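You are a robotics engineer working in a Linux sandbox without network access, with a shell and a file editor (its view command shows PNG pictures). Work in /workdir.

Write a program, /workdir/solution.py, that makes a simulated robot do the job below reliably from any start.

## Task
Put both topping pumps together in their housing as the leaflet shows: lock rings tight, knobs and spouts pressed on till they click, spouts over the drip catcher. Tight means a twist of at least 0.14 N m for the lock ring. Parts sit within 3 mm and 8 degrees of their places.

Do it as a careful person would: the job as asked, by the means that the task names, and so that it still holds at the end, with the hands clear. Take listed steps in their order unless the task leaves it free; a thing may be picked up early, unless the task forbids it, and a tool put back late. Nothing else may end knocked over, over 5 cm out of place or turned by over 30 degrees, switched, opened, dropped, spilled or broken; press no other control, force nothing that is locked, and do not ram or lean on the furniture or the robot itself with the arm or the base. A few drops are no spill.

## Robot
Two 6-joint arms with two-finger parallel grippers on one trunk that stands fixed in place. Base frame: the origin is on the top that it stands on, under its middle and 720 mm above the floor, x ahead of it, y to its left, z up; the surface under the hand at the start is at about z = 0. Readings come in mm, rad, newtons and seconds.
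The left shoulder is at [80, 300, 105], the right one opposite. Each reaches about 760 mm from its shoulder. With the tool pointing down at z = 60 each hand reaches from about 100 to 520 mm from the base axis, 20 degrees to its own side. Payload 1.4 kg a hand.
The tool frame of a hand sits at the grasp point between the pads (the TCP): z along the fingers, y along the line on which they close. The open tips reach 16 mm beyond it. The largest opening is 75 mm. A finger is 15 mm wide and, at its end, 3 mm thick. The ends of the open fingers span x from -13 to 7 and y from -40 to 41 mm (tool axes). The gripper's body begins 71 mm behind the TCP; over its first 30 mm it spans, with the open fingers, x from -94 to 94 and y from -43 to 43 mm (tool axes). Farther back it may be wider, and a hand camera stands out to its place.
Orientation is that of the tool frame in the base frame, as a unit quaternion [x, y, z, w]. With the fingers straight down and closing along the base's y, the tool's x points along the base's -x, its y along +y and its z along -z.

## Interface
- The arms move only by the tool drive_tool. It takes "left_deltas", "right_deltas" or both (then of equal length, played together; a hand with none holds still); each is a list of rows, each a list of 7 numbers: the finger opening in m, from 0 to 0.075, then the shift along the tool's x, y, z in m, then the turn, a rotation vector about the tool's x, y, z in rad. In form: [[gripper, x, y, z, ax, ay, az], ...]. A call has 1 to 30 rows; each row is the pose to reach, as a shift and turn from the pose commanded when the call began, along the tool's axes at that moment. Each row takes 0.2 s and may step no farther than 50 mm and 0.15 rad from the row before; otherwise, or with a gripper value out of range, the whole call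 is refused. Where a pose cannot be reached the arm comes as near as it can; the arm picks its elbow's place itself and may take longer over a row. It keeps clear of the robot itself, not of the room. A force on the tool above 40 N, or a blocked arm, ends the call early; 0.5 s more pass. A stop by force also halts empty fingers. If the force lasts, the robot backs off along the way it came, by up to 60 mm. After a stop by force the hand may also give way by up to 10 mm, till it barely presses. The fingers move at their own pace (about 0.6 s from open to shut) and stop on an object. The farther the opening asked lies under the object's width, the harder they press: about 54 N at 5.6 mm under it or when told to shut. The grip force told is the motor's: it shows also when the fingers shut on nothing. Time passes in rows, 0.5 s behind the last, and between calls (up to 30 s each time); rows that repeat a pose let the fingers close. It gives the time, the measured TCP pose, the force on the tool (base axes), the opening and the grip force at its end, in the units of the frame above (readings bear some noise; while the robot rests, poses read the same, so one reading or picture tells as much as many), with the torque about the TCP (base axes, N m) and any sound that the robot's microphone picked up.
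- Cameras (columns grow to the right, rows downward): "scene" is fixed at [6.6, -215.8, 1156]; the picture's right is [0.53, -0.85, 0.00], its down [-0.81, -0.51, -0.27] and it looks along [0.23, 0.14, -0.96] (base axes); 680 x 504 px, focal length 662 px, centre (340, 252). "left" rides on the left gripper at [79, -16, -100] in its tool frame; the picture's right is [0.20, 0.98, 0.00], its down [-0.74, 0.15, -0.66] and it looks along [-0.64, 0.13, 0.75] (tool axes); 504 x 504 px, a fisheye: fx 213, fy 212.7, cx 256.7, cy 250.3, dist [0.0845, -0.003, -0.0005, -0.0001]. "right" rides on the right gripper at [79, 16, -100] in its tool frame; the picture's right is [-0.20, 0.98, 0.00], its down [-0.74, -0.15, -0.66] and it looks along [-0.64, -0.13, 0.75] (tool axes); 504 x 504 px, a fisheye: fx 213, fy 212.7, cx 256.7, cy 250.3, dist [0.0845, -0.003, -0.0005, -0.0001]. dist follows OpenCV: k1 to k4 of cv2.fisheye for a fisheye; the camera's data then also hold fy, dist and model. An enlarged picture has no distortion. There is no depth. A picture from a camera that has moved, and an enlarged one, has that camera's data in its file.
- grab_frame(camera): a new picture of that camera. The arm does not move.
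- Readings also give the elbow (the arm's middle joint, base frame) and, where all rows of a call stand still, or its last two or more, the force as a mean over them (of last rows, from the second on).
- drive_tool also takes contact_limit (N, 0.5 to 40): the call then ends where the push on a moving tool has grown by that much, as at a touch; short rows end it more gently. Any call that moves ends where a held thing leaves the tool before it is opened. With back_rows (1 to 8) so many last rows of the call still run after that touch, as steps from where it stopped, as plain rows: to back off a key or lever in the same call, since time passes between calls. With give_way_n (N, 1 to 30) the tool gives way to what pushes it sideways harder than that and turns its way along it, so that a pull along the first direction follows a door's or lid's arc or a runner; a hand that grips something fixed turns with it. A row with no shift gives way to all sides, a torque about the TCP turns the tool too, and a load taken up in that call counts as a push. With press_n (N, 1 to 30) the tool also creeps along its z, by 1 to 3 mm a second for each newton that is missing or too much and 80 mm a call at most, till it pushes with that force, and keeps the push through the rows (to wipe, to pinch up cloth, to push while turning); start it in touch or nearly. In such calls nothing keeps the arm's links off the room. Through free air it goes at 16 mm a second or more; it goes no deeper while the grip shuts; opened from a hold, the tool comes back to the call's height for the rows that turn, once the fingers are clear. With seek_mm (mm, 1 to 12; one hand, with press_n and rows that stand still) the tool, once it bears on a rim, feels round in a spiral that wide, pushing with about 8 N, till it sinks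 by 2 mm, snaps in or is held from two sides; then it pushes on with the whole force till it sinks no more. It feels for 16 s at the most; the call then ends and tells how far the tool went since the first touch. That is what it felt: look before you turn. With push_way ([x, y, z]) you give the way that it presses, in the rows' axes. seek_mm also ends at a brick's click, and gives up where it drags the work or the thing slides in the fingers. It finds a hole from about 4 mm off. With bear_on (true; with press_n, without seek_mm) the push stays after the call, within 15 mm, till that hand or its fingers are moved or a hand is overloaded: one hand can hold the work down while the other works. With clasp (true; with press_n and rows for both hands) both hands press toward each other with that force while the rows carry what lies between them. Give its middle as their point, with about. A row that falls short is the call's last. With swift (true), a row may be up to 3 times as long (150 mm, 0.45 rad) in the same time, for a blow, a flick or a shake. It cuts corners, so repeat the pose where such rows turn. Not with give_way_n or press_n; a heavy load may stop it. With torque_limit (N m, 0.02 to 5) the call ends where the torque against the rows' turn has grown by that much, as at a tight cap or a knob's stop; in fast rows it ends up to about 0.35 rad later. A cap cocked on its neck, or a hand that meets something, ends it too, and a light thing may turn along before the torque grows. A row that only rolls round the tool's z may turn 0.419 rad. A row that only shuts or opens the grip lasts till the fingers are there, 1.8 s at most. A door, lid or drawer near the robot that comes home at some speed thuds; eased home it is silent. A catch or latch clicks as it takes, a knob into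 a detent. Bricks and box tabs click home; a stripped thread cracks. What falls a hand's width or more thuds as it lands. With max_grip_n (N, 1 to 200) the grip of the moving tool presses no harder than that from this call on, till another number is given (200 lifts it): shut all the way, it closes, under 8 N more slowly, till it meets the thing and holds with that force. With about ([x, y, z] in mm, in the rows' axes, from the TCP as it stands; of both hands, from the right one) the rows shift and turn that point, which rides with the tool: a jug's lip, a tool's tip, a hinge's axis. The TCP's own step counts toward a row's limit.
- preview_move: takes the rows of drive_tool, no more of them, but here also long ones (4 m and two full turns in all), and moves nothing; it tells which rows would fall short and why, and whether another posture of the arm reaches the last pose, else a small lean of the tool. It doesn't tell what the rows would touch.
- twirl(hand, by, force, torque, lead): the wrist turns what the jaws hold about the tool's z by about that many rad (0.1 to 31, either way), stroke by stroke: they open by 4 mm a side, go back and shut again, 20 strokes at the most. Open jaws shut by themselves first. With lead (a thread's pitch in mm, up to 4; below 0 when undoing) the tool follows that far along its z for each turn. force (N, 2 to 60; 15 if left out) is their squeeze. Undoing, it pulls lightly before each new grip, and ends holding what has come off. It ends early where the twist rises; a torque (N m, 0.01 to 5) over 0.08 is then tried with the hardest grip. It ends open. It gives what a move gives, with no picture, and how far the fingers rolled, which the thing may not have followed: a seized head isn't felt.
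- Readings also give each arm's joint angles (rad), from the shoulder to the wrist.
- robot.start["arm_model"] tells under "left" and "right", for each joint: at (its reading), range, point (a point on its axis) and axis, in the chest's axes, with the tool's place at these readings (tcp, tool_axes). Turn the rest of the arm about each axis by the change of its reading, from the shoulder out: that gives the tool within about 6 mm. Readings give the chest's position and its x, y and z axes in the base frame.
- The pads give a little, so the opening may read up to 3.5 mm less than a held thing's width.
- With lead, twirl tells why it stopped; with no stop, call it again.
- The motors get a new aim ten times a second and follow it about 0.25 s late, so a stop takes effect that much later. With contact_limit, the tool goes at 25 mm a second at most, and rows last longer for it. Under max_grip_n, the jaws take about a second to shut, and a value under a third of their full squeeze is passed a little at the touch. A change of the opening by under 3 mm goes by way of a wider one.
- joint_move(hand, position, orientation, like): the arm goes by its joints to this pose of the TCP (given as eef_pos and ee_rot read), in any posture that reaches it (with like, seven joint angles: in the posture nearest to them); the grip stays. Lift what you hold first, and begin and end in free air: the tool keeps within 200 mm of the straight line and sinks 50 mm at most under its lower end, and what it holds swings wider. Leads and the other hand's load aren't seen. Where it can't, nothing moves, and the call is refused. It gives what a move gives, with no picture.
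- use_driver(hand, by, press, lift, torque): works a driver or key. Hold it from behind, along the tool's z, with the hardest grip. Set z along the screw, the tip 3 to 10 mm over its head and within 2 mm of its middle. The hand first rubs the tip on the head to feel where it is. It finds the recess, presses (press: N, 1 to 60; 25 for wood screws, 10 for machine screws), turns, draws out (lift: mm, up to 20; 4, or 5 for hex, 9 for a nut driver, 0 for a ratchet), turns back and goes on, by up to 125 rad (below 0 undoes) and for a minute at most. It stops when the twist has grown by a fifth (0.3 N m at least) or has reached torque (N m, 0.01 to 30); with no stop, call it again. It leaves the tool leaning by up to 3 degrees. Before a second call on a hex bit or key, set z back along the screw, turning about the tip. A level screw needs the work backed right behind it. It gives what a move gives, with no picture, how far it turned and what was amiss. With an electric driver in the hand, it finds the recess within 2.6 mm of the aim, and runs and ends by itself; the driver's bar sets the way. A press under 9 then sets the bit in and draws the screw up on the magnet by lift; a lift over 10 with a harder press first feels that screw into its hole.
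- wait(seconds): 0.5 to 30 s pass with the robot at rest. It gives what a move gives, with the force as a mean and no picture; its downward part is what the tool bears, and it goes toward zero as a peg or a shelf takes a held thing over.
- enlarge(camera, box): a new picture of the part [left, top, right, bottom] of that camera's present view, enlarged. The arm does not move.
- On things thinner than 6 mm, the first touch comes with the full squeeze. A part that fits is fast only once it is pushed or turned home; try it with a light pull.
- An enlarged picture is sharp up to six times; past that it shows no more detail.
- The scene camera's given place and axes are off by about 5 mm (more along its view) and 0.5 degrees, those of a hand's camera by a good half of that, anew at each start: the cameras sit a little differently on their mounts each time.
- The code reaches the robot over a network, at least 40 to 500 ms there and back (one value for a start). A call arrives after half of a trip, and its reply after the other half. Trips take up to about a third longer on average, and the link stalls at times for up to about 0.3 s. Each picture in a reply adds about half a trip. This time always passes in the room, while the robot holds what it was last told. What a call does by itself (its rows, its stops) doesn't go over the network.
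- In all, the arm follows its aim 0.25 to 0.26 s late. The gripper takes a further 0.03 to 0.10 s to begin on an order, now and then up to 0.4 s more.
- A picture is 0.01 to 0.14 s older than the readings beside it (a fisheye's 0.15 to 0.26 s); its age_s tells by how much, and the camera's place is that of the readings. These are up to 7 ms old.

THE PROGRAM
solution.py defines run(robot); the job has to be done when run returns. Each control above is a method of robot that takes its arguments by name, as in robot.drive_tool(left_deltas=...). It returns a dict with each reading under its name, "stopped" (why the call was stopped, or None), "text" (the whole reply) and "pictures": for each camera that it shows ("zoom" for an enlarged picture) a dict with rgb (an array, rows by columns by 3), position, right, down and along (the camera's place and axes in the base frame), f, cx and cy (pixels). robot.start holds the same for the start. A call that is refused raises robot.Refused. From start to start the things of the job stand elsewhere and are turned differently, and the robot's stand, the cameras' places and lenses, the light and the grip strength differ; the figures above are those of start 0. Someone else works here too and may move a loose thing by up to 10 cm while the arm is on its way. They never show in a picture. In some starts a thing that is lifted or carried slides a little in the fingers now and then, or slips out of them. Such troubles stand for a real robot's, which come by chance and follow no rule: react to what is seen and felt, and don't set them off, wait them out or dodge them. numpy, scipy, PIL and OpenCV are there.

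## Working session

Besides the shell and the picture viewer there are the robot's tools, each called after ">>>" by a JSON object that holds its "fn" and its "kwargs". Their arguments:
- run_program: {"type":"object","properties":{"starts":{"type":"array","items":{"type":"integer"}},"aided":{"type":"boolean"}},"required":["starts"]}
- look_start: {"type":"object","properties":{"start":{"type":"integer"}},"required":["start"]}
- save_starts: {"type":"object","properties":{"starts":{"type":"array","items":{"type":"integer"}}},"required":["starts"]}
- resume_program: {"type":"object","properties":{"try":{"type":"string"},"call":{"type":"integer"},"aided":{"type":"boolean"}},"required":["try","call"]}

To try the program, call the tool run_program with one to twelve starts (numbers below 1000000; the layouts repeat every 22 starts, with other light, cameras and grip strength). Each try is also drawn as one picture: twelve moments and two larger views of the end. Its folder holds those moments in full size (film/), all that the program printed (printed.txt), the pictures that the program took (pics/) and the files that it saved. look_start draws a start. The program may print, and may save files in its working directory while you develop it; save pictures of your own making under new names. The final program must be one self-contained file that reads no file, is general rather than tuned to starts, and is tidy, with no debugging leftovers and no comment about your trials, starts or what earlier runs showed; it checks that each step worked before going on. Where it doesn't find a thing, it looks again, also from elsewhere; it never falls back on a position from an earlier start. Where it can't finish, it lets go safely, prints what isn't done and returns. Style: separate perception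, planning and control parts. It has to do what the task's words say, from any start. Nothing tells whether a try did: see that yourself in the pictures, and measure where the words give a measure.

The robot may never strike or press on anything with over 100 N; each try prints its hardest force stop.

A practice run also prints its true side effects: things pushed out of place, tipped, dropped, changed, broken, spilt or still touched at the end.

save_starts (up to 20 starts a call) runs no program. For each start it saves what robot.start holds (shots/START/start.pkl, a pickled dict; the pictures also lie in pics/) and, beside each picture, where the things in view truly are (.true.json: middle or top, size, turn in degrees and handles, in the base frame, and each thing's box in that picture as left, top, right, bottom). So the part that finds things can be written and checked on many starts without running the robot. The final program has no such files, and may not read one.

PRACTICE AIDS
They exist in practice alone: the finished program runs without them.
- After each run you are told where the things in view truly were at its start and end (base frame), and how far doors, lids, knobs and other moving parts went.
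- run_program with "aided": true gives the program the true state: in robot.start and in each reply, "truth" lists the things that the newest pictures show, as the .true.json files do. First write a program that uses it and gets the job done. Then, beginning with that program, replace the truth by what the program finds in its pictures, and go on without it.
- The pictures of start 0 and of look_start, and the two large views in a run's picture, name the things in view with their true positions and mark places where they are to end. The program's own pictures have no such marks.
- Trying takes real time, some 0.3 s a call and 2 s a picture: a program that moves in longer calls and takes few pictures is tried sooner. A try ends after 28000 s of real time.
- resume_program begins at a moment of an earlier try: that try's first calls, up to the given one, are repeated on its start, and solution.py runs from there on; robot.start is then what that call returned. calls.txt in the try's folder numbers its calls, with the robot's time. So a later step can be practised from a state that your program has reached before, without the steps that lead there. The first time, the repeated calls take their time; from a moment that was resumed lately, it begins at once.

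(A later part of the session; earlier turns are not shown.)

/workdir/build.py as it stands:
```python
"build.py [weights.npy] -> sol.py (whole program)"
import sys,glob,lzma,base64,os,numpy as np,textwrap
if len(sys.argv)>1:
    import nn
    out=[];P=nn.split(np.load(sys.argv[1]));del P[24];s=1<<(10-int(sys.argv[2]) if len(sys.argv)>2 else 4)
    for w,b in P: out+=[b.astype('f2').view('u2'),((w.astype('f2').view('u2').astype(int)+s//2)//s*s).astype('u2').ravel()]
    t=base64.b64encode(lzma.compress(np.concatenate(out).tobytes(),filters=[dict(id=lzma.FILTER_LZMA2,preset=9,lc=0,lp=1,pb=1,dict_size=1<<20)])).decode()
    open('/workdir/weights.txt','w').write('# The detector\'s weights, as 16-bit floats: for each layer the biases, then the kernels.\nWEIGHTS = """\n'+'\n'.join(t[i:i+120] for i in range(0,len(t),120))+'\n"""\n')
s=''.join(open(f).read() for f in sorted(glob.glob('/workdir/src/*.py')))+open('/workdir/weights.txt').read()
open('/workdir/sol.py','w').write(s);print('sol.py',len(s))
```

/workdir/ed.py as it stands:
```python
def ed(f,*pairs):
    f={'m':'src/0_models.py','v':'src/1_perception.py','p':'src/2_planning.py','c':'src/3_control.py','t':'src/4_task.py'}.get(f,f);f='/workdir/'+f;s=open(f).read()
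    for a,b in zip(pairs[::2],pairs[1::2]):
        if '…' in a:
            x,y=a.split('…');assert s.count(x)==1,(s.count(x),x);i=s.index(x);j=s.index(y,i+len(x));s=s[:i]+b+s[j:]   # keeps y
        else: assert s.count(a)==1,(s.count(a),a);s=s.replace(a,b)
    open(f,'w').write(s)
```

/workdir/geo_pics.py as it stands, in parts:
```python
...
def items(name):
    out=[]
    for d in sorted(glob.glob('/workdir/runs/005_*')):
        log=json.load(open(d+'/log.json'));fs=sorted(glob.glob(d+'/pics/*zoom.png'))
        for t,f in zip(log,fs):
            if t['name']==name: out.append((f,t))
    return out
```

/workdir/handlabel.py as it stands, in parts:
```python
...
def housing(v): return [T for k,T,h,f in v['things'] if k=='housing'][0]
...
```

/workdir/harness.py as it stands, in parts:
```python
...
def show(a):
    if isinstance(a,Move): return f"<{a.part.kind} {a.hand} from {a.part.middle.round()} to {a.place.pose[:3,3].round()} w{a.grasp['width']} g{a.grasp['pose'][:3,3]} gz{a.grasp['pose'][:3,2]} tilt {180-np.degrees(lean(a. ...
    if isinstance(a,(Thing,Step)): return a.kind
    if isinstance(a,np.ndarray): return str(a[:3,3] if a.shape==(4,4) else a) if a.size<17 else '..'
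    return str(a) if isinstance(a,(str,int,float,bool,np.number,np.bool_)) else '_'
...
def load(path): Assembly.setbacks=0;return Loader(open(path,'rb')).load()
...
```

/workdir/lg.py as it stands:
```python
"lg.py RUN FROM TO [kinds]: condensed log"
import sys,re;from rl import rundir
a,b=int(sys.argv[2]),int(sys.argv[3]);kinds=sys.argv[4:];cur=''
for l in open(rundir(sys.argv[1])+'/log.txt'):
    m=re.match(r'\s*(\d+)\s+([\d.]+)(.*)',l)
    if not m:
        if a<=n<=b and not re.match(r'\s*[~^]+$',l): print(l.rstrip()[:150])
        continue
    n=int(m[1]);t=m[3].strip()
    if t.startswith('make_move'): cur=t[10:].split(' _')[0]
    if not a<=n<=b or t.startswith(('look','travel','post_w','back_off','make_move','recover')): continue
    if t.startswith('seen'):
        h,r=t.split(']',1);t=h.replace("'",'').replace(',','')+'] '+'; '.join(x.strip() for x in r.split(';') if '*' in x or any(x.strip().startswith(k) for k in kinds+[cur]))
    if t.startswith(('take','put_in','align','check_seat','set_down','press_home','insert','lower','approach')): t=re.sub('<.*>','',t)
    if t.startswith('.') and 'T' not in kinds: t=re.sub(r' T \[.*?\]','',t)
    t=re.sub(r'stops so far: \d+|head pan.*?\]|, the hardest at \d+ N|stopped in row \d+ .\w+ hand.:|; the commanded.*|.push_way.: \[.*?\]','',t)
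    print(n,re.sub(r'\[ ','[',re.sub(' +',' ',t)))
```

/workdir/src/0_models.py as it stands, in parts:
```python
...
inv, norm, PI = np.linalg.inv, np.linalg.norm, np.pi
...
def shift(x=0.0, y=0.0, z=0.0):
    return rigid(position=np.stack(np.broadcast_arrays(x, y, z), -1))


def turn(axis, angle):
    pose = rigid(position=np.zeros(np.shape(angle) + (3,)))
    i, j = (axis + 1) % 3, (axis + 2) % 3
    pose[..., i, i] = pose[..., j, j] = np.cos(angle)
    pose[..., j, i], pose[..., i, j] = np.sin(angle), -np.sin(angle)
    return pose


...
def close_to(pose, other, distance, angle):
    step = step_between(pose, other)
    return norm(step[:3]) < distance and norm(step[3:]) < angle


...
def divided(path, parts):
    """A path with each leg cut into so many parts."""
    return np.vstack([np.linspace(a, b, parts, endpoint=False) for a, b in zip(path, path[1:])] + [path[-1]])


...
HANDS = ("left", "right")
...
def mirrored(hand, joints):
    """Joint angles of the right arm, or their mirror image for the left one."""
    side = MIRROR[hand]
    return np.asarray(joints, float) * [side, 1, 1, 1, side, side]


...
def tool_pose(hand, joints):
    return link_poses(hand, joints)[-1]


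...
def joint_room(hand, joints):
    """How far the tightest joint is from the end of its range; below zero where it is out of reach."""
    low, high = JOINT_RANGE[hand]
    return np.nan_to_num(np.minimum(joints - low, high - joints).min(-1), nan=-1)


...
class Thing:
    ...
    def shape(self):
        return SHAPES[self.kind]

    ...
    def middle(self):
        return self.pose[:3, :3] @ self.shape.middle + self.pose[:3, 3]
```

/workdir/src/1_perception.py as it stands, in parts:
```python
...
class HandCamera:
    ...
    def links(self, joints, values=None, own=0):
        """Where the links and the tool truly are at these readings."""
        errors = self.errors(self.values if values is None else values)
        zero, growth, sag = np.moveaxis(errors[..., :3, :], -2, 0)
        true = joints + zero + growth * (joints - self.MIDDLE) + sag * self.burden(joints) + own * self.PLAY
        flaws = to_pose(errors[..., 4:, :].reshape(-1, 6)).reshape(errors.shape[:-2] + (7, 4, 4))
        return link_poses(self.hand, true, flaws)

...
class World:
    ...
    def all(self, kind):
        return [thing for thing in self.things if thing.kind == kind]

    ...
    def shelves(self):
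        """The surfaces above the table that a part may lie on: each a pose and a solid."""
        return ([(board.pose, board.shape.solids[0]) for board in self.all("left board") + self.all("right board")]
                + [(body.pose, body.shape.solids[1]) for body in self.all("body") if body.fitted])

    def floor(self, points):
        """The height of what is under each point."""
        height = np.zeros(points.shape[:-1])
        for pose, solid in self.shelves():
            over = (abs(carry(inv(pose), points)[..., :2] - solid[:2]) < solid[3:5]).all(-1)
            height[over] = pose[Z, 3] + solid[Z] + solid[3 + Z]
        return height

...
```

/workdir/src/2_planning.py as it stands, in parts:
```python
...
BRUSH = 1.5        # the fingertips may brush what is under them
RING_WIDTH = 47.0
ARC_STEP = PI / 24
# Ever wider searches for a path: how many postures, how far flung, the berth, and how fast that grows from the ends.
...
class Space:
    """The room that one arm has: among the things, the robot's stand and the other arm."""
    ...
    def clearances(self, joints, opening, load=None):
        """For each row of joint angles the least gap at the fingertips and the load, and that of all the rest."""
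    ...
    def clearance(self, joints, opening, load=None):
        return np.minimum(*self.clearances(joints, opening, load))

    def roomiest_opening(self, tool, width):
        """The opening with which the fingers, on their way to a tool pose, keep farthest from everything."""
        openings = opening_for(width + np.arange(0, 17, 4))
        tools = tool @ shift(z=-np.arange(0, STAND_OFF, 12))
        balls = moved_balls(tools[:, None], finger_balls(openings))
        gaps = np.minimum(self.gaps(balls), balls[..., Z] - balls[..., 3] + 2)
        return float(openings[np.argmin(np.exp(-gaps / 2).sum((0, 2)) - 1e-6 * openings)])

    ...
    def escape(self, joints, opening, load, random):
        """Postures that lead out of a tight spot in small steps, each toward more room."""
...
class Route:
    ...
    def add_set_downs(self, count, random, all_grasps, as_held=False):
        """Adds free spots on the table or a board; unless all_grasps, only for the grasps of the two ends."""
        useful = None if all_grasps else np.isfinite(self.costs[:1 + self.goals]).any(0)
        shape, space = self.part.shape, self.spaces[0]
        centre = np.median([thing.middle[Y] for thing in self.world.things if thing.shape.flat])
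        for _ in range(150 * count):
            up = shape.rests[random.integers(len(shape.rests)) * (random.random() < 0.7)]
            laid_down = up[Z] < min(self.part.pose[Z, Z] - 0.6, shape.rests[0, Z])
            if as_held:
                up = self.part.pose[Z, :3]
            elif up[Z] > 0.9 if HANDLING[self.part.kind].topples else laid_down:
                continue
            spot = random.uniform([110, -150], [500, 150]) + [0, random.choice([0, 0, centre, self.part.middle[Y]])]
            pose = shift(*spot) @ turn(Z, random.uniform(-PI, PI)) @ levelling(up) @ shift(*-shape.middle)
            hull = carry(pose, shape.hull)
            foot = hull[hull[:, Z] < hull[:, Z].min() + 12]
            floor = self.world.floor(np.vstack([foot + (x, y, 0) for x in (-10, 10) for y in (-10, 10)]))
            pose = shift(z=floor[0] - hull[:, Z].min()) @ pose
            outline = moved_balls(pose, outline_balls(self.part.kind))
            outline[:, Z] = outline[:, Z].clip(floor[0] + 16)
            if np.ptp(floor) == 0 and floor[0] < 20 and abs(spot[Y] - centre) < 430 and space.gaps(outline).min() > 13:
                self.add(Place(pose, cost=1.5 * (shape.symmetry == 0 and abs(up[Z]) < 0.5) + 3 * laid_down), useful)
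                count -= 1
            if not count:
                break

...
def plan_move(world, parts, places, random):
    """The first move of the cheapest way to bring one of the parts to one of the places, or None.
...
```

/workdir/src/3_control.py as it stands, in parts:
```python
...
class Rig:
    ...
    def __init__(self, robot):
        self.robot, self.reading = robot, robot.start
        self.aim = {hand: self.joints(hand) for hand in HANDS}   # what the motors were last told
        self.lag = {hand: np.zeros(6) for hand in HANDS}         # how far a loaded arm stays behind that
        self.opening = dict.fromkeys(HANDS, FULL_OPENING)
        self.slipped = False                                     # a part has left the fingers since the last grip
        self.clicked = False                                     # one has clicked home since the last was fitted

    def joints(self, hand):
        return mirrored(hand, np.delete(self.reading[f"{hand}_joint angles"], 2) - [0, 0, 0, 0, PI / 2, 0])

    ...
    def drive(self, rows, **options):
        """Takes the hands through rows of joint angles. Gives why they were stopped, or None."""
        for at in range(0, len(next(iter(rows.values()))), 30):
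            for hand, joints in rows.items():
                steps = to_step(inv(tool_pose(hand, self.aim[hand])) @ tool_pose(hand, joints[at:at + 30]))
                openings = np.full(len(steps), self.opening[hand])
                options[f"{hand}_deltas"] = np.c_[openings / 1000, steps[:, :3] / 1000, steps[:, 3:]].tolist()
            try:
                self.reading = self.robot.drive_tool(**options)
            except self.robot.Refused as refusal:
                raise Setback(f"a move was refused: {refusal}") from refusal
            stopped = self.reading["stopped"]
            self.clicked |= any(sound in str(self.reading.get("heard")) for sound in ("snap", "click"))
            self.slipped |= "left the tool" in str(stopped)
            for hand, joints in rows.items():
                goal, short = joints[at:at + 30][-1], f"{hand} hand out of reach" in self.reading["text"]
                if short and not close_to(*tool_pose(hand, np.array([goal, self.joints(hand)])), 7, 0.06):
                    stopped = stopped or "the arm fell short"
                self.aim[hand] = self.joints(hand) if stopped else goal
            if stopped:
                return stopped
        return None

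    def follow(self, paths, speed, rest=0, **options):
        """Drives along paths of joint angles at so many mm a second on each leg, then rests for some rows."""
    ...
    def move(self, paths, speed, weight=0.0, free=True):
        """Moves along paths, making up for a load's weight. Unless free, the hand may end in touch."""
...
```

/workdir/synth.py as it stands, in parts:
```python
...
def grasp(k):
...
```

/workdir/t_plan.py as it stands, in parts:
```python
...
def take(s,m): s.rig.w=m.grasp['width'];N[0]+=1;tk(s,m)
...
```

```bash
cd /workdir && cp -r src src_ctx17 && cat > e.py <<'EOF'
from ed import ed
ed('t',
'''# it must get below. Each point: how far it is beyond its place along x, y and z, and how steeply the part dips toward it
# along x and y.
LEAD_INS = {…THREAD = ''',
'''# it must get below. Each point: how far it is beyond its place along x, y and z, how steeply the part dips toward it
# along x and y, and how far it is swivelled.
LEAD_INS = {
    "jar": ((0, 55), {68: [(-6, -6, 77, 0, 0.13, 0), (-6, -6, 63, 0, 0.13, 0)],
                      64: [(-6, 5, 62, 0, 0.13, 0), (-6, 5, 59, 0, 0, 0)],
                      19: [(-3, 2, 45, 0, 0, 0), (4, 0, 36, -0.025, 0, 0), (4, 0, 13, -0.04, 0, 0)],
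                      14: [(0, 0, -1.5, 0, 0, 0)]}),
    "catcher": ((90, 26), {5.8: [(-6, -5.5, 10, 0.04, 0.14, 0), (-6, -5.5, 1, 0.04, 0.14, 0)],
                           3.4: [(8, 7, 1, 0.04, 0.14, 0), (7, 6, 0, 0.04, 0, 0), (6, 6, -2, 0, -0.02, 0.045),
                                 (6, 6, -3, 0, -0.02, -0.045), (3, -3, -3, 0, 0, 0), (0, 0, -1.5, 0, 0, 0)]}),
}
''',
'''            x, y, z, dip_x, dip_y = (np.array(leg) * [*signs, 1, *signs]).T
            pivot = place.pose @ shift(*np.multiply(corner, signs))
            return pivot @ shift(x, y, z) @ turn(X, -share * dip_y) @ turn(Y, share * dip_x) @ inv(pivot) @ move.give
''',
'''            x, y, z, dip_x, dip_y, swivel = (np.array(leg) * [*signs, 1, *signs, 1]).T
            pivot = shift(*np.multiply(corner, signs))
            dipped = pivot @ shift(x, y, z) @ turn(X, -share * dip_y) @ turn(Y, share * dip_x) @ inv(pivot)
            return place.pose @ turn(Z, swivel) @ dipped @ inv(place.pose) @ move.give
''',
'''np.minimum(np.vstack([*legs.values()][:2]), [3, 3, 100, 1, 1])''', '''np.minimum(np.vstack([*legs.values()])[:4], [3, 3, 100, 1, 1, 1])''',
'''        for choice in sorted(choices, key=ease, reverse=True)[:2] * 2:
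''', '''        for attempt, choice in enumerate(sorted(choices, key=ease, reverse=True)[:2] * 2):
''',
'''+ leg[-1][Z] > limit:''', '''+ leg[-1][Z] > limit + 0.5 * attempt:''',
'''        places = {self.place(step, side): side for side in self.open_sides(step)}
''', '''        parts = [part for part in parts if self.world.floor(part.middle[None]) > BOARD_TOP] or parts   # fallen onto the work
        places = {self.place(step, side): side for side in self.open_sides(step)}
''')
ed('v', '''                + [(body.pose, body.shape.solids[1])''', '''                + [(housing.pose, solid) for housing in self.all("housing") for solid in housing.shape.solids[3:5]]
                + [(body.pose, body.shape.solids[1])''')
ed('p', '''floor[0] < 20 and''', '''floor[0] < BOARD_TOP and''',
'''RING_WIDTH = 47.0
''', '''BOARD_TOP = 8.5    # any higher surface belongs to the housing or a pump
RING_WIDTH = 47.0
''')
ed('c', '''        self.opening = dict.fromkeys''', '''        self.trail = {hand: [self.aim[hand]] for hand in HANDS}  # the postures that it came through
        self.opening = dict.fromkeys''',
'''            for hand, joints in rows.items():
                goal, short = …    def follow(''',
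'''            for hand, joints in rows.items():
                way, short = joints[at:at + 30], f"{hand} hand out of reach" in self.reading["text"]
                if short := short and not close_to(*tool_pose(hand, np.array([way[-1], self.joints(hand)])), 7, 0.06):
                    stopped = stopped or "the arm fell short"
                self.aim[hand] = self.joints(hand) if stopped else way[-1]
                self.trail[hand] += list(way[:norm(way - self.aim[hand], axis=1).argmin()])
                if short and len(rows) == 1 < len(way):
                    self.step_back(hand)
            if stopped:
                return stopped
        return None

    def step_back(self, hand):
        """Takes one long step back along the trail. Where the robot's guard has halted an arm, no short step gets away."""
        trail, aim = self.trail[hand], self.aim[hand]
        while len(trail) > 1 and norm(trail[-1] - aim) < 0.05:
            trail.pop()
        self.drive({hand: aim + (trail[-1] - aim)[None] / max(1, norm(trail[-1] - aim) / 0.055)})

''')
EOF
python3 e.py && grep -n "def board_shape" -A10 src/0_models.py; python3 lg.py 036:314 0 2000 2>&1 | grep -n "catcher" | grep "plan\|SETB" | head -20 | cut -c1-200; cat harness.py | head -120
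```

```text
241:def board_shape(side):
242-    holders = [("cup", -48, 91, 22, 30), ("ball seat", -88, -112, 9, 12), ("spring peg", -34, -112, 8, 24),
243-               ("plunger seat", 26, -112, 18, 13), ("spout seat", 88, -48, 10, 20), ("spout rest", 88, -110, 13, 43)]
244-    return Shape(1, corners("board corner", 109, (-139, 139), 7.5) + [(n, (side * x, y, z)) for n, x, y, _, z in holders],
245-                 [block(-110, 110, -140, 140, 0, 8)] + [post(r, 8, z + 1, side * x, y) for _, x, y, r, z in holders],
246-                 flat=True)
247-
248-
249-def knob_shape(cap):
250-    return Shape(1, [(cap, (0, 0, 26)), ("knob foot", (0, 0, 0))], [post(9, 0, 12), post(18, 12, 25)],
251-                 rests=[(0, 0, 1), (1, 0, 0), (0, 0, -1)], symmetry=0)
679:629 plan <catcher right from [220. -740. 8.] to [135. 36. 0.] w52.0 g[-0. 0. 20.] gz[0. 0. -1.] tilt 0/0> 0.9s
706:653 plan <catcher left from [133. 39. 9.] to [238. -225. 9.] w39.0 g[72. -4.1 22.8] gz[-0. -0.2 -1. ] tilt 10/10> 0.2s
715:656 plan <catcher left from [133. 39. 9.] to [147. 111. 0.] w52.0 g[-0. 0. 20.] gz[0. 0. -1.] tilt 0/0> 1.2s
723:658 plan <catcher left from [133. 39. 9.] to [150. 175. 0.] w39.0 g[-0. -14.4 19.9] gz[0. 0.2 -1. ] tilt 10/10> 1.4s
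752:684 plan <catcher left from [150. 169. 10.] to [238. -225. 9.] w39.0 g[72. -4.1 22.8] gz[-0. -0.2 -1. ] tilt 10/10> 0.3s
774:703 SETBACK the catcher slid in the fingers
778:707 plan <catcher left from [236. -225. 26.] to [126. 147. 0.] w36.7 g[71.6 -2.9 29.5] gz[-0.1 -0.1 -1. ] tilt 9/10> 0.6s
792:717 plan <catcher right from [211. 19. 21.] to [156. 72. 0.] w39.0 g[-0. -6. 20.] gz[0. 0. -1.] tilt 8/0> 1.5s
800:719 plan <catcher left from [211. 19. 21.] to [145. 88. 0.] w39.0 g[-0. 4.6 19.9] gz[0. 0.2 -1. ] tilt 6/10> 1.2s
808:721 plan <catcher right from [211. 19. 21.] to [154. 80. 0.] w39.0 g[36. -6. 20.] gz[0. 0. -1.] tilt 8/0> 1.2s
837:747 plan <catcher left from [152. 83. 10.] to [238. -224. 9.] w39.0 g[72. -4.1 22.8] gz[-0. -0.2 -1. ] tilt 10/10> 0.3s
876:785 SETBACK GIVEUP catcher
"dev harness: logs, checkpoints. cfg.json: until (kind or 'survey'), resume (checkpoint path), extra (module with go(job,W))"
import sys,os,time,pickle,json,traceback,io,shutil,numpy as np
import sol
from sol import *
np.set_printoptions(suppress=True,linewidth=200,precision=1)
NAME={'housing':'pump housing','catcher':'drip catcher','jar':'pump jar','body':'pump body','ball':'valve ball','spring':'return spring','plunger':'plunger','ring':'lock ring','brown knob':'pump knob','red knob':'pump knob','spout':'spout'}
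LOG=None;DEPTH=0;W=None;JOB=None
def log(*a): print(f'{W.n:4d} {W.t:6.1f}'+' '*DEPTH,*a,file=LOG,flush=True)
def slim(r):
    r=dict(r);r['pictures']={k:dict(p,rgb=cv2.imencode('.png',np.asarray(p['rgb']))[1].tobytes()) for k,p in r.get('pictures',{}).items()};return r
class Wrap:
    def __init__(s,robot,start=None,n=0):
        s._r=robot;s.Refused=robot.Refused;s.start=start or robot.start;s.n=n;s.t=0;s.f=open('calls.pkl','wb');s.truth=robot.start.get('truth') or []
        pickle.dump((n,'start',{},s.start),s.f)
    def __getattr__(s,name):
        def call(**kw):
            try: r=getattr(s._r,name)(**kw)
            except s.Refused as e: log('REFUSED',name,e);raise
            s.n+=1;s.t=r.get('time_s',s.t);pickle.dump((s.n,name,kw,slim(r)),s.f);s.f.flush()
            s.truth=r.get('truth') or []
            if name not in('grab_frame','enlarge'):
                for h in HANDS:
                    if h+'_deltas' in kw or kw.get('hand')==h:
                        o={k:v for k,v in kw.items() if 'deltas' not in k}
                        snd=[l for l in r['text'].split('\n') if not l.startswith(('left_','right_','left joints allow','right joints allow','time_s','chest','truth')) and l.strip()]
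                        log('.',h[0],len(kw.get(h+'_deltas',[])),o or '',np.array(r[h+'_eef_pos']),'F',np.array(r.get(h+'_mean force',r[h+'_ft_force'])),'T',r[h+'_ft_torque'],'w',r[h+'_width'],r['stopped'] or '',' | '.join(snd)[:300])
            return r
        return call
def true_of(t):
    c=[u for u in W.truth if u['name']==NAME.get(t.kind)]
    if c:
        u=min(c,key=lambda u:norm(u['centre']-t.middle))
        if norm(u['centre']-t.middle)<60: return u
def gauge(world):
    "planar motion that takes truth into the world frame"
    P=[(t.middle,np.array(u['centre'])) for t in world.things if not t.hand and t.kind!='spout' for u in [true_of(t)] if u]
    if len(P)<3: return np.eye(4)
    a,b=map(np.array,zip(*P));w=np.ones(len(a))
    for k in range(8):
        ma,mb=w@a/w.sum(),w@b/w.sum();A,B=a-ma,b-mb
        G=shift(*ma[:2])@turn(Z,np.arctan2(w@(B[:,0]*A[:,1]-B[:,1]*A[:,0]),w@(A*B)[:,:2].sum(1)))@shift(*-mb[:2])
        w=1/(1+(norm(carry(G,b)-a,axis=1)/2)**2)
    return G
def errors(world,least=0):
    G=gauge(world);out=[]
    for t in world.things:
        u=true_of(t)
        if u:
            e=t.middle-carry(G,np.array([u['centre']]))[0];d=np.degrees(lean(t.pose))
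            if t.hand or norm(e)>least: out.append(f"{'*'*bool(t.hand)}{t.kind} {e} {d:.0f}/{u['tilt']}")
        elif not least or t.hand: out.append(f"{t.kind} @{t.middle.round()} {np.degrees(lean(t.pose)):.0f}")
    return '; '.join(out)
def show(a):
    if isinstance(a,Move): return f"<{a.part.kind} {a.hand} from {a.part.middle.round()} to {a.place.pose[:3,3].round()} w{a.grasp['width']} g{a.grasp['pose'][:3,3]} gz{a.grasp['pose'][:3,2]} tilt {180-np.degrees(lean(a.take)):.0f}/{180-np.degrees(lean(a.give)):.0f}>"
    if isinstance(a,(Thing,Step)): return a.kind
    if isinstance(a,np.ndarray): return str(a[:3,3] if a.shape==(4,4) else a) if a.size<17 else '..'
    return str(a) if isinstance(a,(str,int,float,bool,np.number,np.bool_)) else '_'
class Saver(pickle.Pickler):
    def persistent_id(s,o):
        if isinstance(o,Wrap): return 'robot'
        if isinstance(o,Detector): return 'det'
        if isinstance(o,np.ndarray) and o.dtype==np.uint8 and o.ndim==3: return o.shape
class Loader(pickle.Unpickler):
    def persistent_load(s,k): return W if k=='robot' else Detector() if k=='det' else np.broadcast_to(np.uint8(0),k)
def load(path): Assembly.setbacks=0;return Loader(open(path,'rb')).load()
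def checkpoint(job): Saver(open(f'ck{W.n}.pkl','wb')).dump(job)
def trace(cls,name,before=None,after=None):
    f=getattr(cls,name,None)
    if not f: return
    def g(self,*a,**k):
        global DEPTH
        if before: before(self)
        log(name,*map(show,a));DEPTH+=1;t0=time.process_time()
        try: r=f(self,*a,**k)
        except Setback as e:
            if not getattr(e,'told',0): log('SETBACK',e);e.told=1
            raise
        finally: DEPTH-=1
        if after: after(self,r)
        if isinstance(r,(bool,np.bool_,float,str)) and r is not True: log('->',name,r)
        return r
    setattr(cls,name,g)
def dump_view(world,v):
    pickle.dump(dict(call=v.call,cam=v.camera,pose=v.pose,n=sum(len(i) for i,j in v.matches.values()),opening=v.width,tools=v.tools,mount=world.cameras[v.camera].mount if v.camera!='scene' else None,
        things=[(t.kind,t.pose if t in world.things and t.since<=v.number and not t.hand else p,h,f) for t,p,h,f in v.snap]+[(t.kind,t.pose,None,t.fitted) for t in world.things if t.since<=v.number and all(t is not s[0] for s in v.snap)]),VF);VF.flush()
def instrument():
    for n in 'travel back_off inspect search post_watcher take let_go align set_down put_in insert check_seat recover clear_hands press_home stroke lower approach slip_in hand_over'.split()+CFG.get('trace',[]): trace(Assembly,n)
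    def snap(s,views):
        for v in views: v.snap=[(t,t.pose,t.hand,t.fitted) for t in s.world.things]
        log('seen',[f'{v.camera[0]}{sum(len(i) for i,j in v.matches.values())}' for v in views],errors(s.world,3),f'ev {s.held.evidence:.1f}' if s.held else '')
    trace(Assembly,'look',after=snap)
    def done(s,r):
        if 'leaflet' in s.world.missing() and CFG.get('hack'):
            m=np.mean([t.middle for t in s.world.things if 'board' in t.kind],0);t=Thing('leaflet',shift(m[0]+260,m[1])@turn(Z,-PI/2),s.world.count);s.world.things.append(t);s.world.memory=s.world.memory.extended([t])
        log('survey',to_step(gauge(s.world))*[1,1,1,1e3,1e3,1e3],errors(s.world),'MISSING',s.world.missing());checkpoint(s)
        if CFG.get('until')=='survey': raise Stop
    trace(Assembly,'survey',after=done)
    trace(Assembly,'make_move',before=checkpoint);trace(Assembly,'tighten',before=checkpoint);trace(Assembly,'point_spout',before=checkpoint)
    for n in CFG.get('ck',[]): trace(Assembly,n,before=checkpoint)
    f=Assembly.persist
    def persist(s,kind,*a):
        if kind==CFG.get('until'): raise Stop
        try: return f(s,kind,*a)
        except Setback:
            if not CFG.get('skip') or kind=='hands': raise
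            log('SETBACK GIVEUP',kind);print('GIVEUP',kind)
            if len(a)>1: return
            st=next(filter(s.open_sides,STEPS));gone=s.open_sides(st);dead={st.kind}
            for x in STEPS:
                if x.base in dead or x.kind=='ring' and 'plunger' in dead: dead.add(x.kind)
                if x.kind in dead: x.sides=tuple(y for y in x.sides if y not in gone)
    Assembly.persist=persist
    if 'steps' in CFG: STEPS[:]=[replace(s,sides=tuple(x for x in s.sides if x in CFG.get('sides',(-1,0,1)))) for s in STEPS if s.kind in CFG['steps']]
    av=World.add_view
    def add_view(w,*a,**k):
        v=av(w,*a,**k);v.call=W.n;v.snap=[(t,t.pose,t.hand,t.fitted) for t in w.things if w.count>40];v.tools={h:(JOB.rig.joints(h),JOB.rig.width(h)) for h in HANDS};v.width=None if v.camera=='scene' else JOB.rig.width(v.camera);return v
    World.add_view=add_view
    rm=World.remember
    def remember(w,keep=0):
        for v in w.views[:len(w.views)-keep]*(len(w.views)>keep): dump_view(w,v)
```

```bash
cd /workdir && sed -n 700,880p runs/036_start314/log.txt | grep -v " \. [lr] " | cut -c1-170 | grep -v "seen\|align\|recover" | head -110
```

```text
 472  794.0    look right
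 474  796.1    look right
 477  800.8  put_in red knob <red knob right from [ 379. -499.   21.] to [ 355. -277.  178.] w36.0 g[-1.4  0.  21.8] gz[ 0.3  0.  -0.9] tilt 18/20> 1
 477  800.8   travel right [0.1 0.  1.4 1.4 0.1 0.1]
 478  803.8   insert <red knob right from [ 379. -499.   21.] to [ 355. -277.  178.] w36.0 g[-1.4  0.  21.8] gz[ 0.3  0.  -0.9] tilt 18/20> 18.0 0 2
 478  803.8    lower <red knob right from [ 379. -499.   21.] to [ 355. -277.  178.] w36.0 g[-1.4  0.  21.8] gz[ 0.3  0.  -0.9] tilt 18/20> 18.0 0 _
 478  803.8      look right [ 354.6 -276.6  188.4]
 483  808.2      look right [ 354.9 -276.6  188.3]
 488  813.4    -> lower 1.1202137099236893
 488  813.4   press_home <red knob right from [ 356. -277.  208.] to [ 355. -277.  178.] w36.0 g[-1.4  0.  21.8] gz[ 0.3  0.  -0.9] tilt 18/24>
 489  815.5   let_go red knob
 491  818.2   back_off right
 492  820.2   look right [ 355.  -276.7  188.2]
 495  820.2   check_seat red knob 1 _
 495  820.2   check_seat body 1 _
 495  820.2 make_move
 495  820.2  plan <spout right from [221.  59.  15.] to [ 107. -131.   12.] w17.0 g[-12.1   0.   19.3] gz[1.  0.  0.3] tilt 15/9> 5.2s
 495  820.2  post_watcher right _ [ 107. -131.   57.]
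 495  820.2   travel left [-2.8 -0.6  2.4  1.4 -0.8  0.5]
 496  832.9  take <spout right from [221.  59.  15.] to [ 107. -131.   12.] w17.0 g[-12.1   0.   19.3] gz[1.  0.  0.3] tilt 15/9>
 496  832.9   approach <spout right from [221.  59.  15.] to [ 107. -131.   12.] w17.0 g[-12.1   0.   19.3] gz[1.  0.  0.3] tilt 15/9>
 496  832.9    travel right [1.3 0.3 1.6 0.9 0.1 0.1]
 497  836.8    look right _
 499  839.4    look right
 501  841.5    look right
 504  845.4  set_down <spout right from [221.  60.  16.] to [ 107. -131.   12.] w17.0 g[-12.1   0.   19.3] gz[1.  0.  0.3] tilt 16/10>
 504  845.4   travel right [ 1.2 -0.3  2.3  1.   0.1  0.7]
 505  847.8   lower <spout right from [221.  60.  16.] to [ 107. -131.   12.] w17.0 g[-12.1   0.   19.3] gz[1.  0.  0.3] tilt 16/10> 45.0 -1.5
 505  847.8     look right [ 107. -131.   57.]
 510  851.9     look right [ 107. -131.   57.]
 516  858.7   -> lower 1.8924153153029835
 516  858.7   let_go spout
 518  861.2   back_off right
 519  863.2   look right [ 145.3 -144.8    8.7]
 522  863.2 -> make_move False
 522  863.2 make_move
 522  863.2  plan <spout left from [ 146. -146.    8.] to [ 300. -173.  117.] w17.0 g[-12.1   0.   25.7] gz[ 1.   0.  -0.3] tilt 21/75> 3.9s
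 522  863.2  post_watcher left _ [ 300.2 -173.2  139.7]
 522  863.2   travel right [-0.6 -0.5  2.   1.5 -0.6  0.5]
 523  872.8  take <spout left from [ 146. -146.    8.] to [ 300. -173.  117.] w17.0 g[-12.1   0.   25.7] gz[ 1.   0.  -0.3] tilt 21/75>
 523  872.8   approach <spout left from [ 146. -146.    8.] to [ 300. -173.  117.] w17.0 g[-12.1   0.   25.7] gz[ 1.   0.  -0.3] tilt 21/75>
 523  872.8    travel left [-1.1  0.6  1.4  1.2  0.4 -1.6]
 525  884.3    look left _
 527  887.0    look left
 529  889.2    look left
 532  893.5  put_in spout <spout left from [ 145. -146.    9.] to [ 300. -173.  117.] w17.0 g[-12.1   0.   25.7] gz[ 1.   0.  -0.3] tilt 21/75> -1
 532  893.5   travel left [-0.9  0.2  1.9 -0.2  0.7  0.2]
 533  900.2   insert <spout left from [ 145. -146.    9.] to [ 300. -173.  117.] w17.0 g[-12.1   0.   25.7] gz[ 1.   0.  -0.3] tilt 21/75> 19.0 0 0
 533  900.2    lower <spout left from [ 145. -146.    9.] to [ 300. -173.  117.] w17.0 g[-12.1   0.   25.7] gz[ 1.   0.  -0.3] tilt 21/75> 19.0 0 _
 533  900.2      look left [ 300.2 -173.3  139.6]
 538  904.5      look left [ 300.3 -173.2  139.5]
 544  912.4    -> lower -1.2633819877698613
 544  912.4   press_home <spout left from [ 270. -173.  164.] to [ 300. -173.  117.] w17.0 g[-12.1   0.   25.7] gz[ 1.   0.  -0.3] tilt 76/74>
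 544  912.4   let_go spout
 546  915.3   back_off left
 547  917.3   look left [ 300.3 -173.1  140. ]
 550  917.3   check_seat spout -1 _
 550  917.3   check_seat body -1 _
 550  917.3 make_move
 550  917.3  plan <spout right from [ 148. -535.    8.] to [228. -23. 304.] w17.0 g[12.1 -0.  19.3] gz[-1.   0.   0.3] tilt 10/74> 3.5s
 550  917.3  post_watcher right _ [227.7 -23.1 349.1]
 550  917.3   travel left [-0.8 -0.5  1.5  1.   0.3 -0.7]
 551  925.7  take <spout right from [ 148. -535.    8.] to [228. -23. 304.] w17.0 g[12.1 -0.  19.3] gz[-1.   0.   0.3] tilt 10/74>
 551  925.7   approach <spout right from [ 148. -535.    8.] to [228. -23. 304.] w17.0 g[12.1 -0.  19.3] gz[-1.   0.   0.3] tilt 10/74>
 551  925.7    travel right [-1.3 -0.1  2.1  0.9 -0.  -0.4]
 552  928.6    look right _
 554  931.2    look right
 556  933.4    look right
 559  937.6  hand_over <spout right from [ 148. -535.    8.] to [228. -23. 304.] w17.0 g[12.1 -0.  19.3] gz[-1.   0.   0.3] tilt 10/74>
 559  937.6   travel right [ 0.9 -0.6  1.9  0.5 -0.5 -0.4]
 561  945.8   look right [227.7 -23.1 304.1]
 564  945.8   take <spout left from [200.  -5. 322.] to [228. -23. 304.] w12.0 g[ -8.4 -22.3  56.5] gz[ 0.7  0.3 -0.7] tilt 82/74>
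 564  945.8    approach <spout left from [200.  -5. 322.] to [228. -23. 304.] w12.0 g[ -8.4 -22.3  56.5] gz[ 0.7  0.3 -0.7] tilt 82/74>
 564  945.8     travel left [-0.9 -1.   2.3  0.4  0.5  1.9]
 565  954.0     look left _
 566  954.0     look left [199.5  -5.4 322.5]
 571  959.3     look left
 573  961.4     look left
 577  966.9 -> make_move False
 577  966.9 make_move
 577  966.9  plan <spout left from [200.  -4. 323.] to [ 300. -277.  117.] w10.6 g[ -8.  -22.4  56.1] gz[ 0.7  0.3 -0.7] tilt 83/49> 1.8s
 577  966.9  post_watcher left _ [ 300.3 -276.9  140. ]
 577  966.9   travel right [-0.7 -0.2  1.8  1.2 -0.7 -0.6]
 578  972.6  put_in spout <spout left from [200.  -4. 323.] to [ 300. -277.  117.] w10.6 g[ -8.  -22.4  56.1] gz[ 0.7  0.3 -0.7] tilt 83/49> 1
 578  972.6   travel left [-1.3  0.6  1.   0.7 -0.1  1.7]
 579  975.9   insert <spout left from [200.  -4. 323.] to [ 300. -277.  117.] w10.6 g[ -8.  -22.4  56.1] gz[ 0.7  0.3 -0.7] tilt 83/49> 19.0 0 0
 579  975.9    lower <spout left from [200.  -4. 323.] to [ 300. -277.  117.] w10.6 g[ -8.  -22.4  56.1] gz[ 0.7  0.3 -0.7] tilt 83/49> 19.0 0 _
 579  975.9      look left [ 300.3 -276.9  140. ]
 584  979.9      look left [ 300.4 -277.1  139.9]
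 589  983.8      look left [ 300.5 -277.2  139.7]
```

```bash
cd /workdir && awk '$1>=650' runs/036_start314/log.txt | grep "plan <\|SETB\|travel\|slip_in" | cut -c1-130 | head -70; ls runs/036_start314/ck6[4-9]* runs/036_start314/ck7*
```

```text
 653 1083.8  plan <catcher left from [133.  39.   9.] to [ 238. -225.    9.] w39.0 g[72.  -4.1 22.8] gz[-0.  -0.2 -1. ] tilt 10/10
 653 1083.8   travel right [-1.1  0.2  2.2  1.4 -0.6  0.9]
 655 1095.0    travel left [-1.1  0.4  1.6  1.2  0.2 -1.3]
 655 1095.0    -> travel False
 655 1095.0    travel right [-1.5  0.   1.   1.4  0.   0. ]
 656 1102.4    travel left [-1.1  0.4  1.6  1.2  0.2 -1.3]
 656 1102.4    -> travel False
 656 1102.4    SETBACK there is no clear way
 656 1102.4  plan <catcher left from [133.  39.   9.] to [147. 111.   0.] w52.0 g[-0.  0. 20.] gz[ 0.  0. -1.] tilt 0/0> 1.2s
 656 1102.4   travel right [ 0.5  0.5  1.5  1.1 -1.   1.4]
 657 1112.7    travel left [-1.3  0.2  1.8  1.2  0.1  0.1]
 657 1112.7    -> travel False
 657 1112.7    travel right [-1.5  0.   1.   1.4  0.   0. ]
 658 1122.0    travel left [-1.3  0.2  1.8  1.2  0.1  0.1]
 658 1122.0    -> travel False
 658 1122.0    SETBACK there is no clear way
 658 1122.0  plan <catcher left from [133.  39.   9.] to [150. 175.   0.] w39.0 g[ -0.  -14.4  19.9] gz[ 0.   0.2 -1. ] tilt 10/10
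 658 1122.0   travel right [ 0.7  0.6  0.9  1.3 -0.9 -1.6]
 659 1134.0    travel left [-1.2  0.   2.   1.2  0.2  1.7]
 667 1148.8   travel left [-0.9 -0.5  2.4  1.2 -0.1 -1. ]
 684 1170.9  plan <catcher left from [150. 169.  10.] to [ 238. -225.    9.] w39.0 g[72.  -4.1 22.8] gz[-0.  -0.2 -1. ] tilt 10/10
 684 1170.9   travel right [-1.   0.1  2.1  1.4 -0.6  1.1]
 686 1182.2    travel left [-0.8  0.   2.   1.2  0.2 -0.9]
 692 1190.7   travel left [-1.3  0.8  1.1  1.3 -0.1  1.8]
 694 1203.2   slip_in catcher <catcher left from [149. 169.  10.] to [ 238. -225.    9.] w39.0 g[72.  -4.1 22.8] gz[-0.  -0.2 -1. 
 703 1214.2     SETBACK the catcher slid in the fingers
 707 1219.4  plan <catcher left from [ 236. -225.   26.] to [126. 147.   0.] w36.7 g[71.6 -2.9 29.5] gz[-0.1 -0.1 -1. ] tilt 9/10>
 707 1219.4   travel right [ 2.5 -0.1  2.1  1.2  0.7 -0.2]
 707 1219.4   -> travel False
 707 1219.4   travel right [ 2.5 -0.6  2.2  1.2  0.9  1.4]
 707 1219.4   -> travel False
 707 1219.4   travel right [2.6 0.2 1.7 1.3 1.1 0.7]
 709 1260.9   travel left [-1.2  0.1  2.   1.3  0.1 -0.8]
 710 1270.0    SETBACK stopped in row 30 (left hand): the held thing left the tool; the commanded pose is now the measured one
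 712 1273.4    travel left [-1.1 -0.6  2.   1.3  0.1  0.1]
 717 1275.3  plan <catcher right from [211.  19.  21.] to [156.  72.   0.] w39.0 g[-0. -6. 20.] gz[ 0.  0. -1.] tilt 8/0> 1.5s
 717 1275.3   travel left [-2.6  0.   2.3  1.4 -0.6  1.9]
 719 1289.1    travel right [ 1.2  0.3  1.6  1.   0.  -0.5]
 719 1289.1    -> travel False
 719 1289.1    travel left [ 1.5  0.   1.   1.4 -0.  -0. ]
 719 1289.1    -> travel False
 719 1289.1    SETBACK there is no clear way
 719 1289.1  plan <catcher left from [211.  19.  21.] to [145.  88.   0.] w39.0 g[-0.   4.6 19.9] gz[ 0.   0.2 -1. ] tilt 6/10> 1.
 719 1289.1   travel right [ 2.8 -0.6  2.   1.4  0.9  1.3]
 720 1301.9    travel left [-1.1  0.3  1.7  1.1  0.   0.3]
 720 1301.9    -> travel False
 720 1301.9    travel right [-1.5  0.   1.   1.4  0.   0. ]
 721 1311.6    travel left [-1.1  0.3  1.7  1.1  0.   0.3]
 721 1311.6    -> travel False
 721 1311.6    SETBACK there is no clear way
 721 1311.6  plan <catcher right from [211.  19.  21.] to [154.  80.   0.] w39.0 g[36. -6. 20.] gz[ 0.  0. -1.] tilt 8/0> 1.2s
 721 1311.6   travel left [ 0.2 -0.2  2.1  1.4  0.6  0.9]
 723 1331.9    travel right [ 1.1  0.3  1.6  1.1  0.  -0.6]
 731 1346.6   travel right [1.2 0.4 1.6 1.1 0.  1.2]
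 747 1365.4  plan <catcher left from [152.  83.  10.] to [ 238. -224.    9.] w39.0 g[72.  -4.1 22.8] gz[-0.  -0.2 -1. ] tilt 10/10
 747 1365.4   travel right [-0.8 -0.2  2.1  1.4 -0.7 -1. ]
 748 1372.0    travel left [-1.   0.3  1.7  1.3  0.2 -1. ]
 756 1383.8   travel left [-1.3  0.8  1.1  1.3 -0.1  1.8]
 758 1397.2   slip_in catcher <catcher left from [152.  84.  10.] to [ 238. -224.    9.] w39.0 g[72.  -4.1 22.8] gz[-0.  -0.2 -1. 
 782 1442.2    SETBACK it didn't go in
 785 1442.2 SETBACK GIVEUP catcher
 785 1442.2   travel right [ 0.3 -0.4  1.4  1.4 -0.2 -1.3]
 790 1448.2   travel right [ 0.3 -0.2  1.5  1.4  0.2 -1.2]
 794 1453.3   travel left [-1.4 -0.3  2.3  1.1 -0.1  1.7]
 806 1471.7  travel left [ 1.5  0.   1.   1.4 -0.  -0. ]
 808 1482.3  travel right [-1.5  0.   1.   1.4  0.   0. ]
 809 1487.5  travel left [ 1.5  0.   1.   1.4 -0.  -0. ]
 809 1487.5  travel right [-1.5  0.   1.   1.4  0.   0. ]
runs/036_start314/ck653.pkl
runs/036_start314/ck656.pkl
runs/036_start314/ck658.pkl
runs/036_start314/ck684.pkl
runs/036_start314/ck707.pkl
runs/036_start314/ck717.pkl
runs/036_start314/ck719.pkl
runs/036_start314/ck721.pkl
runs/036_start314/ck747.pkl
runs/036_start314/ck785.pkl
runs/036_start314/ck790.pkl
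```

```bash
cd /workdir && grep -h "SETBACK" runs/03[0-6]_*/log.txt | sed 's/.*SETBACK //; s/row [0-9]*//; s/(.* hand)//' | cut -c1-60 | sort | uniq -c | sort -rn | head -30; grep -c "no clear way" runs/03[0-6]_*/log.txt | grep -v ":0"; cat t_path.py | head -30
```

```text
     16 the arm fell short
     16 it didn't go in
     10 it didn't click
      9 stopped in  : the held thing left the tool; the commanded po
      8 the ring doesn't lie as planned
      7 there is no clear way
      7 no grasp was found
      5 the spout slid in the fingers
      5 the spout doesn't lie as planned
      5 the fingers missed the plunger
      5 the catcher slid in the fingers
      3 the spout wasn't seen where it had been
      3 the place is out of reach
      3 the fingers didn't get round the catcher
      2 the spring doesn't lie as planned
      2 the ring wasn't seen where it had been
      2 the plunger wasn't seen where it had been
      2 the jar doesn't lie as planned
      2 the fingers missed it
      2 the fingers didn't get round the ring
      2 the fingers didn't get round the plunger
      2 the catcher wasn't seen where it had been
      2 the brown knob slid in the fingers
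      2 the ball slid in the fingers
      2 stopped in  : the force on the tool passed its limit at 40 N
      2 GIVEUP spout
      2 GIVEUP catcher
      1 the spring slid in the fingers
      1 the ring slid in the fingers
      1 the plunger doesn't lie as planned
runs/036_start310/log.txt:1
runs/036_start314/log.txt:4
runs/036_start321/log.txt:2
import sys,time,numpy as np,harness,sol,sol_old
from sol import *
np.set_printoptions(suppress=True,precision=1,linewidth=200)
print({k:(len(sol_old.outline_balls(k)),len(outline_balls(k))) for k in HANDLING})
for ck in sys.argv[1:]:
  for seed in range(5):
    job=harness.load('runs/'+ck);job.random=np.random.default_rng(seed);w=job.world
    step=next(filter(job.open_sides,STEPS));parts=[p for p in w.all(step.kind) if not p.fitted]
    places={job.place(step,s):s for s in job.open_sides(step)}
    m=plan_move(w,parts,list(places),job.random);p=m.part
    start=job.joints_for(m.hand,shift(z=45)@m.take);p.hand,p.in_hand,p.width=m.hand,inv(m.grasp['pose']),m.grasp['width']
    goal=job.joints_for(m.hand,shift(z=m.place.rise)@m.give)
    sp=Space(w,m.hand,[mirrored(OTHER[m.hand],ASIDE)]);t=time.process_time()
    path=sp.path(start,goal,p.width,p,job.random)
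    print(harness.show(m),f'{time.process_time()-t:.1f}s',None if path is None else (len(path),sp.clearance(divided(path,20),p.width,p)[1:].reshape(-1,20).min(1)))
```

```bash
cd /workdir && python3 build.py ema_j.npy && cat > t_way.py <<'EOF'
import sys,time,numpy as np,harness,sol
from sol import *
np.set_printoptions(suppress=True,precision=2,linewidth=200)
for ck in sys.argv[1:]:
    job=harness.load('runs/'+ck);w=job.world
    step=next(filter(job.open_sides,STEPS));parts=[job.held] if job.held else [p for p in w.all(step.kind) if not p.fitted]
    places={job.place(step,s):s for s in job.open_sides(step)}
    m=plan_move(w,parts,list(places),job.random);p=m.part;h=m.hand
    op=Space(w,h).roomiest_opening(m.take,m.grasp['width'])
    goal=job.joints_for(h,m.take@shift(z=-STAND_OFF));start=job.rig.joints(h)
    sp=Space(w,h,[mirrored(OTHER[h],ASIDE)]);t=time.process_time()
    print(ck,harness.show(m));print(' start',start,job.tool(h)[:3,3],sp.clearances(np.array([start,goal]),op),'room',joint_room(h,np.array([start,goal])))
    for s in range(3):
        sp=Space(w,h,[mirrored(OTHER[h],ASIDE)]);t=time.process_time()
        path=sp.path(start,goal,op,None,np.random.default_rng(s))
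        print(f'  {time.process_time()-t:.1f}s',None if path is None else (len(path),sp.clearance(divided(path,20),op)[1:].reshape(-1,20).min(1)))
    for e in(start,goal):
        c=sp.escape(e,op,None,job.random);print('  esc',sp.clearance(c,op),sp.model.links(c[-1])[-1][:3,3],c[-1])
EOF
python3 t_way.py 036_start314/ck653.pkl 036_start314/ck656.pkl 036_start314/ck717.pkl 036_start314/ck719.pkl; grep -B8 "no clear way" runs/036_start321/log.txt | grep "plan <\|travel" | cut -c1-150
```

```text
sol.py 832629
036_start314/ck653.pkl <catcher left from [133.  39.   9.] to [ 238. -225.    9.] w39.0 g[72.   -4.09 22.83] gz[-0.   -0.17 -0.98] tilt 10/10>
 start [-2.56 -0.03  2.01  1.22 -0.85 -0.82] [-74.44  85.85 121.47] (array([40., 40.]), array([37.54, 40.  ])) room [0.32 0.29]
  4.1s None
  3.9s None
  3.9s None
  esc [37.54] [-74.44  85.85 121.47] [-2.56 -0.03  2.01  1.22 -0.85 -0.82]
  esc [40.] [148.54 -31.89  76.67] [-1.07  0.37  1.61  1.25  0.23 -1.27]
036_start314/ck656.pkl <catcher left from [133.  39.   9.] to [147. 111.   0.] w52.0 g[-0.  0. 20.] gz[ 0.  0. -1.] tilt 0/0>
 start [-2.56 -0.03  2.01  1.22 -0.85 -0.82] [-74.56  86.07 121.25] (array([40., 40.]), array([27.59, 30.97])) room [0.32 0.37]
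  3.4s (5, array([27.19, 17.03, 20.08, 30.97]))
  3.7s None
  3.7s None
  esc [27.59] [-74.56  86.07 121.25] [-2.56 -0.03  2.01  1.22 -0.85 -0.82]
  esc [30.97] [132.68  38.56  74.93] [-1.28  0.18  1.82  1.17  0.07  0.09]
036_start314/ck717.pkl <catcher right from [211.  19.  21.] to [156.  72.   0.] w39.0 g[-0. -6. 20.] gz[ 0.  0. -1.] tilt 8/0>
 start [2.56 0.22 1.65 1.33 1.06 0.69] [-97.39 -38.86 162.26] (array([35.53, 40.  ]), array([37.41, 40.  ])) room [0.21 0.49]
  3.9s None
  4.0s None
  3.9s None
  esc [35.53] [-97.39 -38.86 162.26] [2.56 0.22 1.65 1.33 1.06 0.69]
  esc [40.] [206.7    6.17  84.89] [ 1.22  0.28  1.65  1.05  0.03 -0.47]
036_start314/ck719.pkl <catcher left from [211.  19.  21.] to [145.  88.   0.] w39.0 g[-0.    4.61 19.88] gz[ 0.    0.17 -0.98] tilt 6/10>
 start [-2.64  0.03  2.32  1.38 -0.63  1.86] [-21.97 102.96  78.44] (array([40., 40.]), array([40., 40.])) room [0.16 0.4 ]
  3.8s None
  3.8s None
  3.6s None
  esc [40.] [-21.97 102.96  78.44] [-2.64  0.03  2.32  1.38 -0.63  1.86]
  esc [40.] [205.55  17.09  85.08] [-1.13  0.26  1.68  1.14  0.01  0.29]
 140  272.5   travel right [0.5 0.2 1.4 1.3 0.  0.1]
 140  272.5   -> travel False
 140  272.5   travel left [ 1.5  0.   1.   1.4 -0.  -0. ]
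 141  280.8   travel right [0.5 0.2 1.4 1.3 0.  0.1]
 141  280.8   -> travel False
 611 1208.8   travel right [ 1.2  0.1  2.1  0.9  0.3 -1.9]
 611 1208.8   -> travel False
 611 1208.8   travel left [ 1.5  0.   1.   1.4 -0.  -0. ]
 612 1220.5   travel right [ 1.2  0.1  2.1  0.9  0.3 -1.9]
 612 1220.5   -> travel False
```

```bash
cd /workdir && grep -B16 "no clear way" runs/036_start321/log.txt | grep "plan <\|travel\| \. r" | cut -c1-150; grep -n "def mirrored" -A4 src/0_models.py; grep -h "travel " runs/036_*/log.txt | grep -v "\->" | awk '{gsub(/\[/,"[ "); h=$4; q=$6; if(h=="left")q=-q; if(q>1.6) n++; if(q<-2.2) m++; t++} END{print n,m,t}'; ls runs/036_start321/ck1[34]* runs/036_start321/ck6[01]*
```

```text
 135  263.9    . r 6  [  65.8 -104.7   19.3] F [-1.5 -1.1  2.4] T [-0.03, 0.06, -0.09] w 42.9  
 137  266.3    . r 3  [  66.9 -103.9   19.2] F [-1.8 -0.4  0.1] T [-0.06, -0.01, 0.02] w 43.0  
 139  270.5   . r 1 {'max_grip_n': 20} [  68.8 -103.5   18.8] F [-0.8 -0.2  0.9] T [-0.03, 0.02, 0.01] w 14.6  
 140  272.5   . r 5  [  72.1 -104.8   61.8] F [ 0.6  0.5 -0.9] T [0.0, 0.01, 0.03] w 14.6  
 140  272.5   travel right [0.5 0.2 1.4 1.3 0.  0.1]
 140  272.5   -> travel False
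 140  272.5   travel left [ 1.5  0.   1.   1.4 -0.  -0. ]
 141  280.8   travel right [0.5 0.2 1.4 1.3 0.  0.1]
 141  280.8   -> travel False
 606 1202.0    . r 6  [ 235.5 -598.3   20.4] F [0.1 0.2 1.6] T [-0.01, -0.01, -0.02] w 49.7  
 608 1204.4    . r 3  [ 235.  -598.4   20.1] F [2.  0.2 1.9] T [0.13, 0.0, -0.01] w 49.7  
 610 1206.6   . r 1 {'max_grip_n': 50} [ 234.6 -598.7   20.4] F [0.3 0.5 1.8] T [0.02, -0.14, -0.03] w 38.3  
 611 1208.8   . r 6  [ 233.  -598.6   61.9] F [ 1.9 -1.2 -0.2] T [-0.07, -0.03, -0.02] w 38.3  
 611 1208.8   travel right [ 1.2  0.1  2.1  0.9  0.3 -1.9]
 611 1208.8   -> travel False
 611 1208.8   travel left [ 1.5  0.   1.   1.4 -0.  -0. ]
 612 1220.5   travel right [ 1.2  0.1  2.1  0.9  0.3 -1.9]
 612 1220.5   -> travel False
120:def mirrored(hand, joints):
121-    """Joint angles of the right arm, or their mirror image for the left one."""
122-    side = MIRROR[hand]
123-    return np.asarray(joints, float) * [side, 1, 1, 1, side, side]
124-
23 1 1072
runs/036_start321/ck130.pkl
runs/036_start321/ck141.pkl
runs/036_start321/ck600.pkl
runs/036_start321/ck603.pkl
runs/036_start321/ck612.pkl
```

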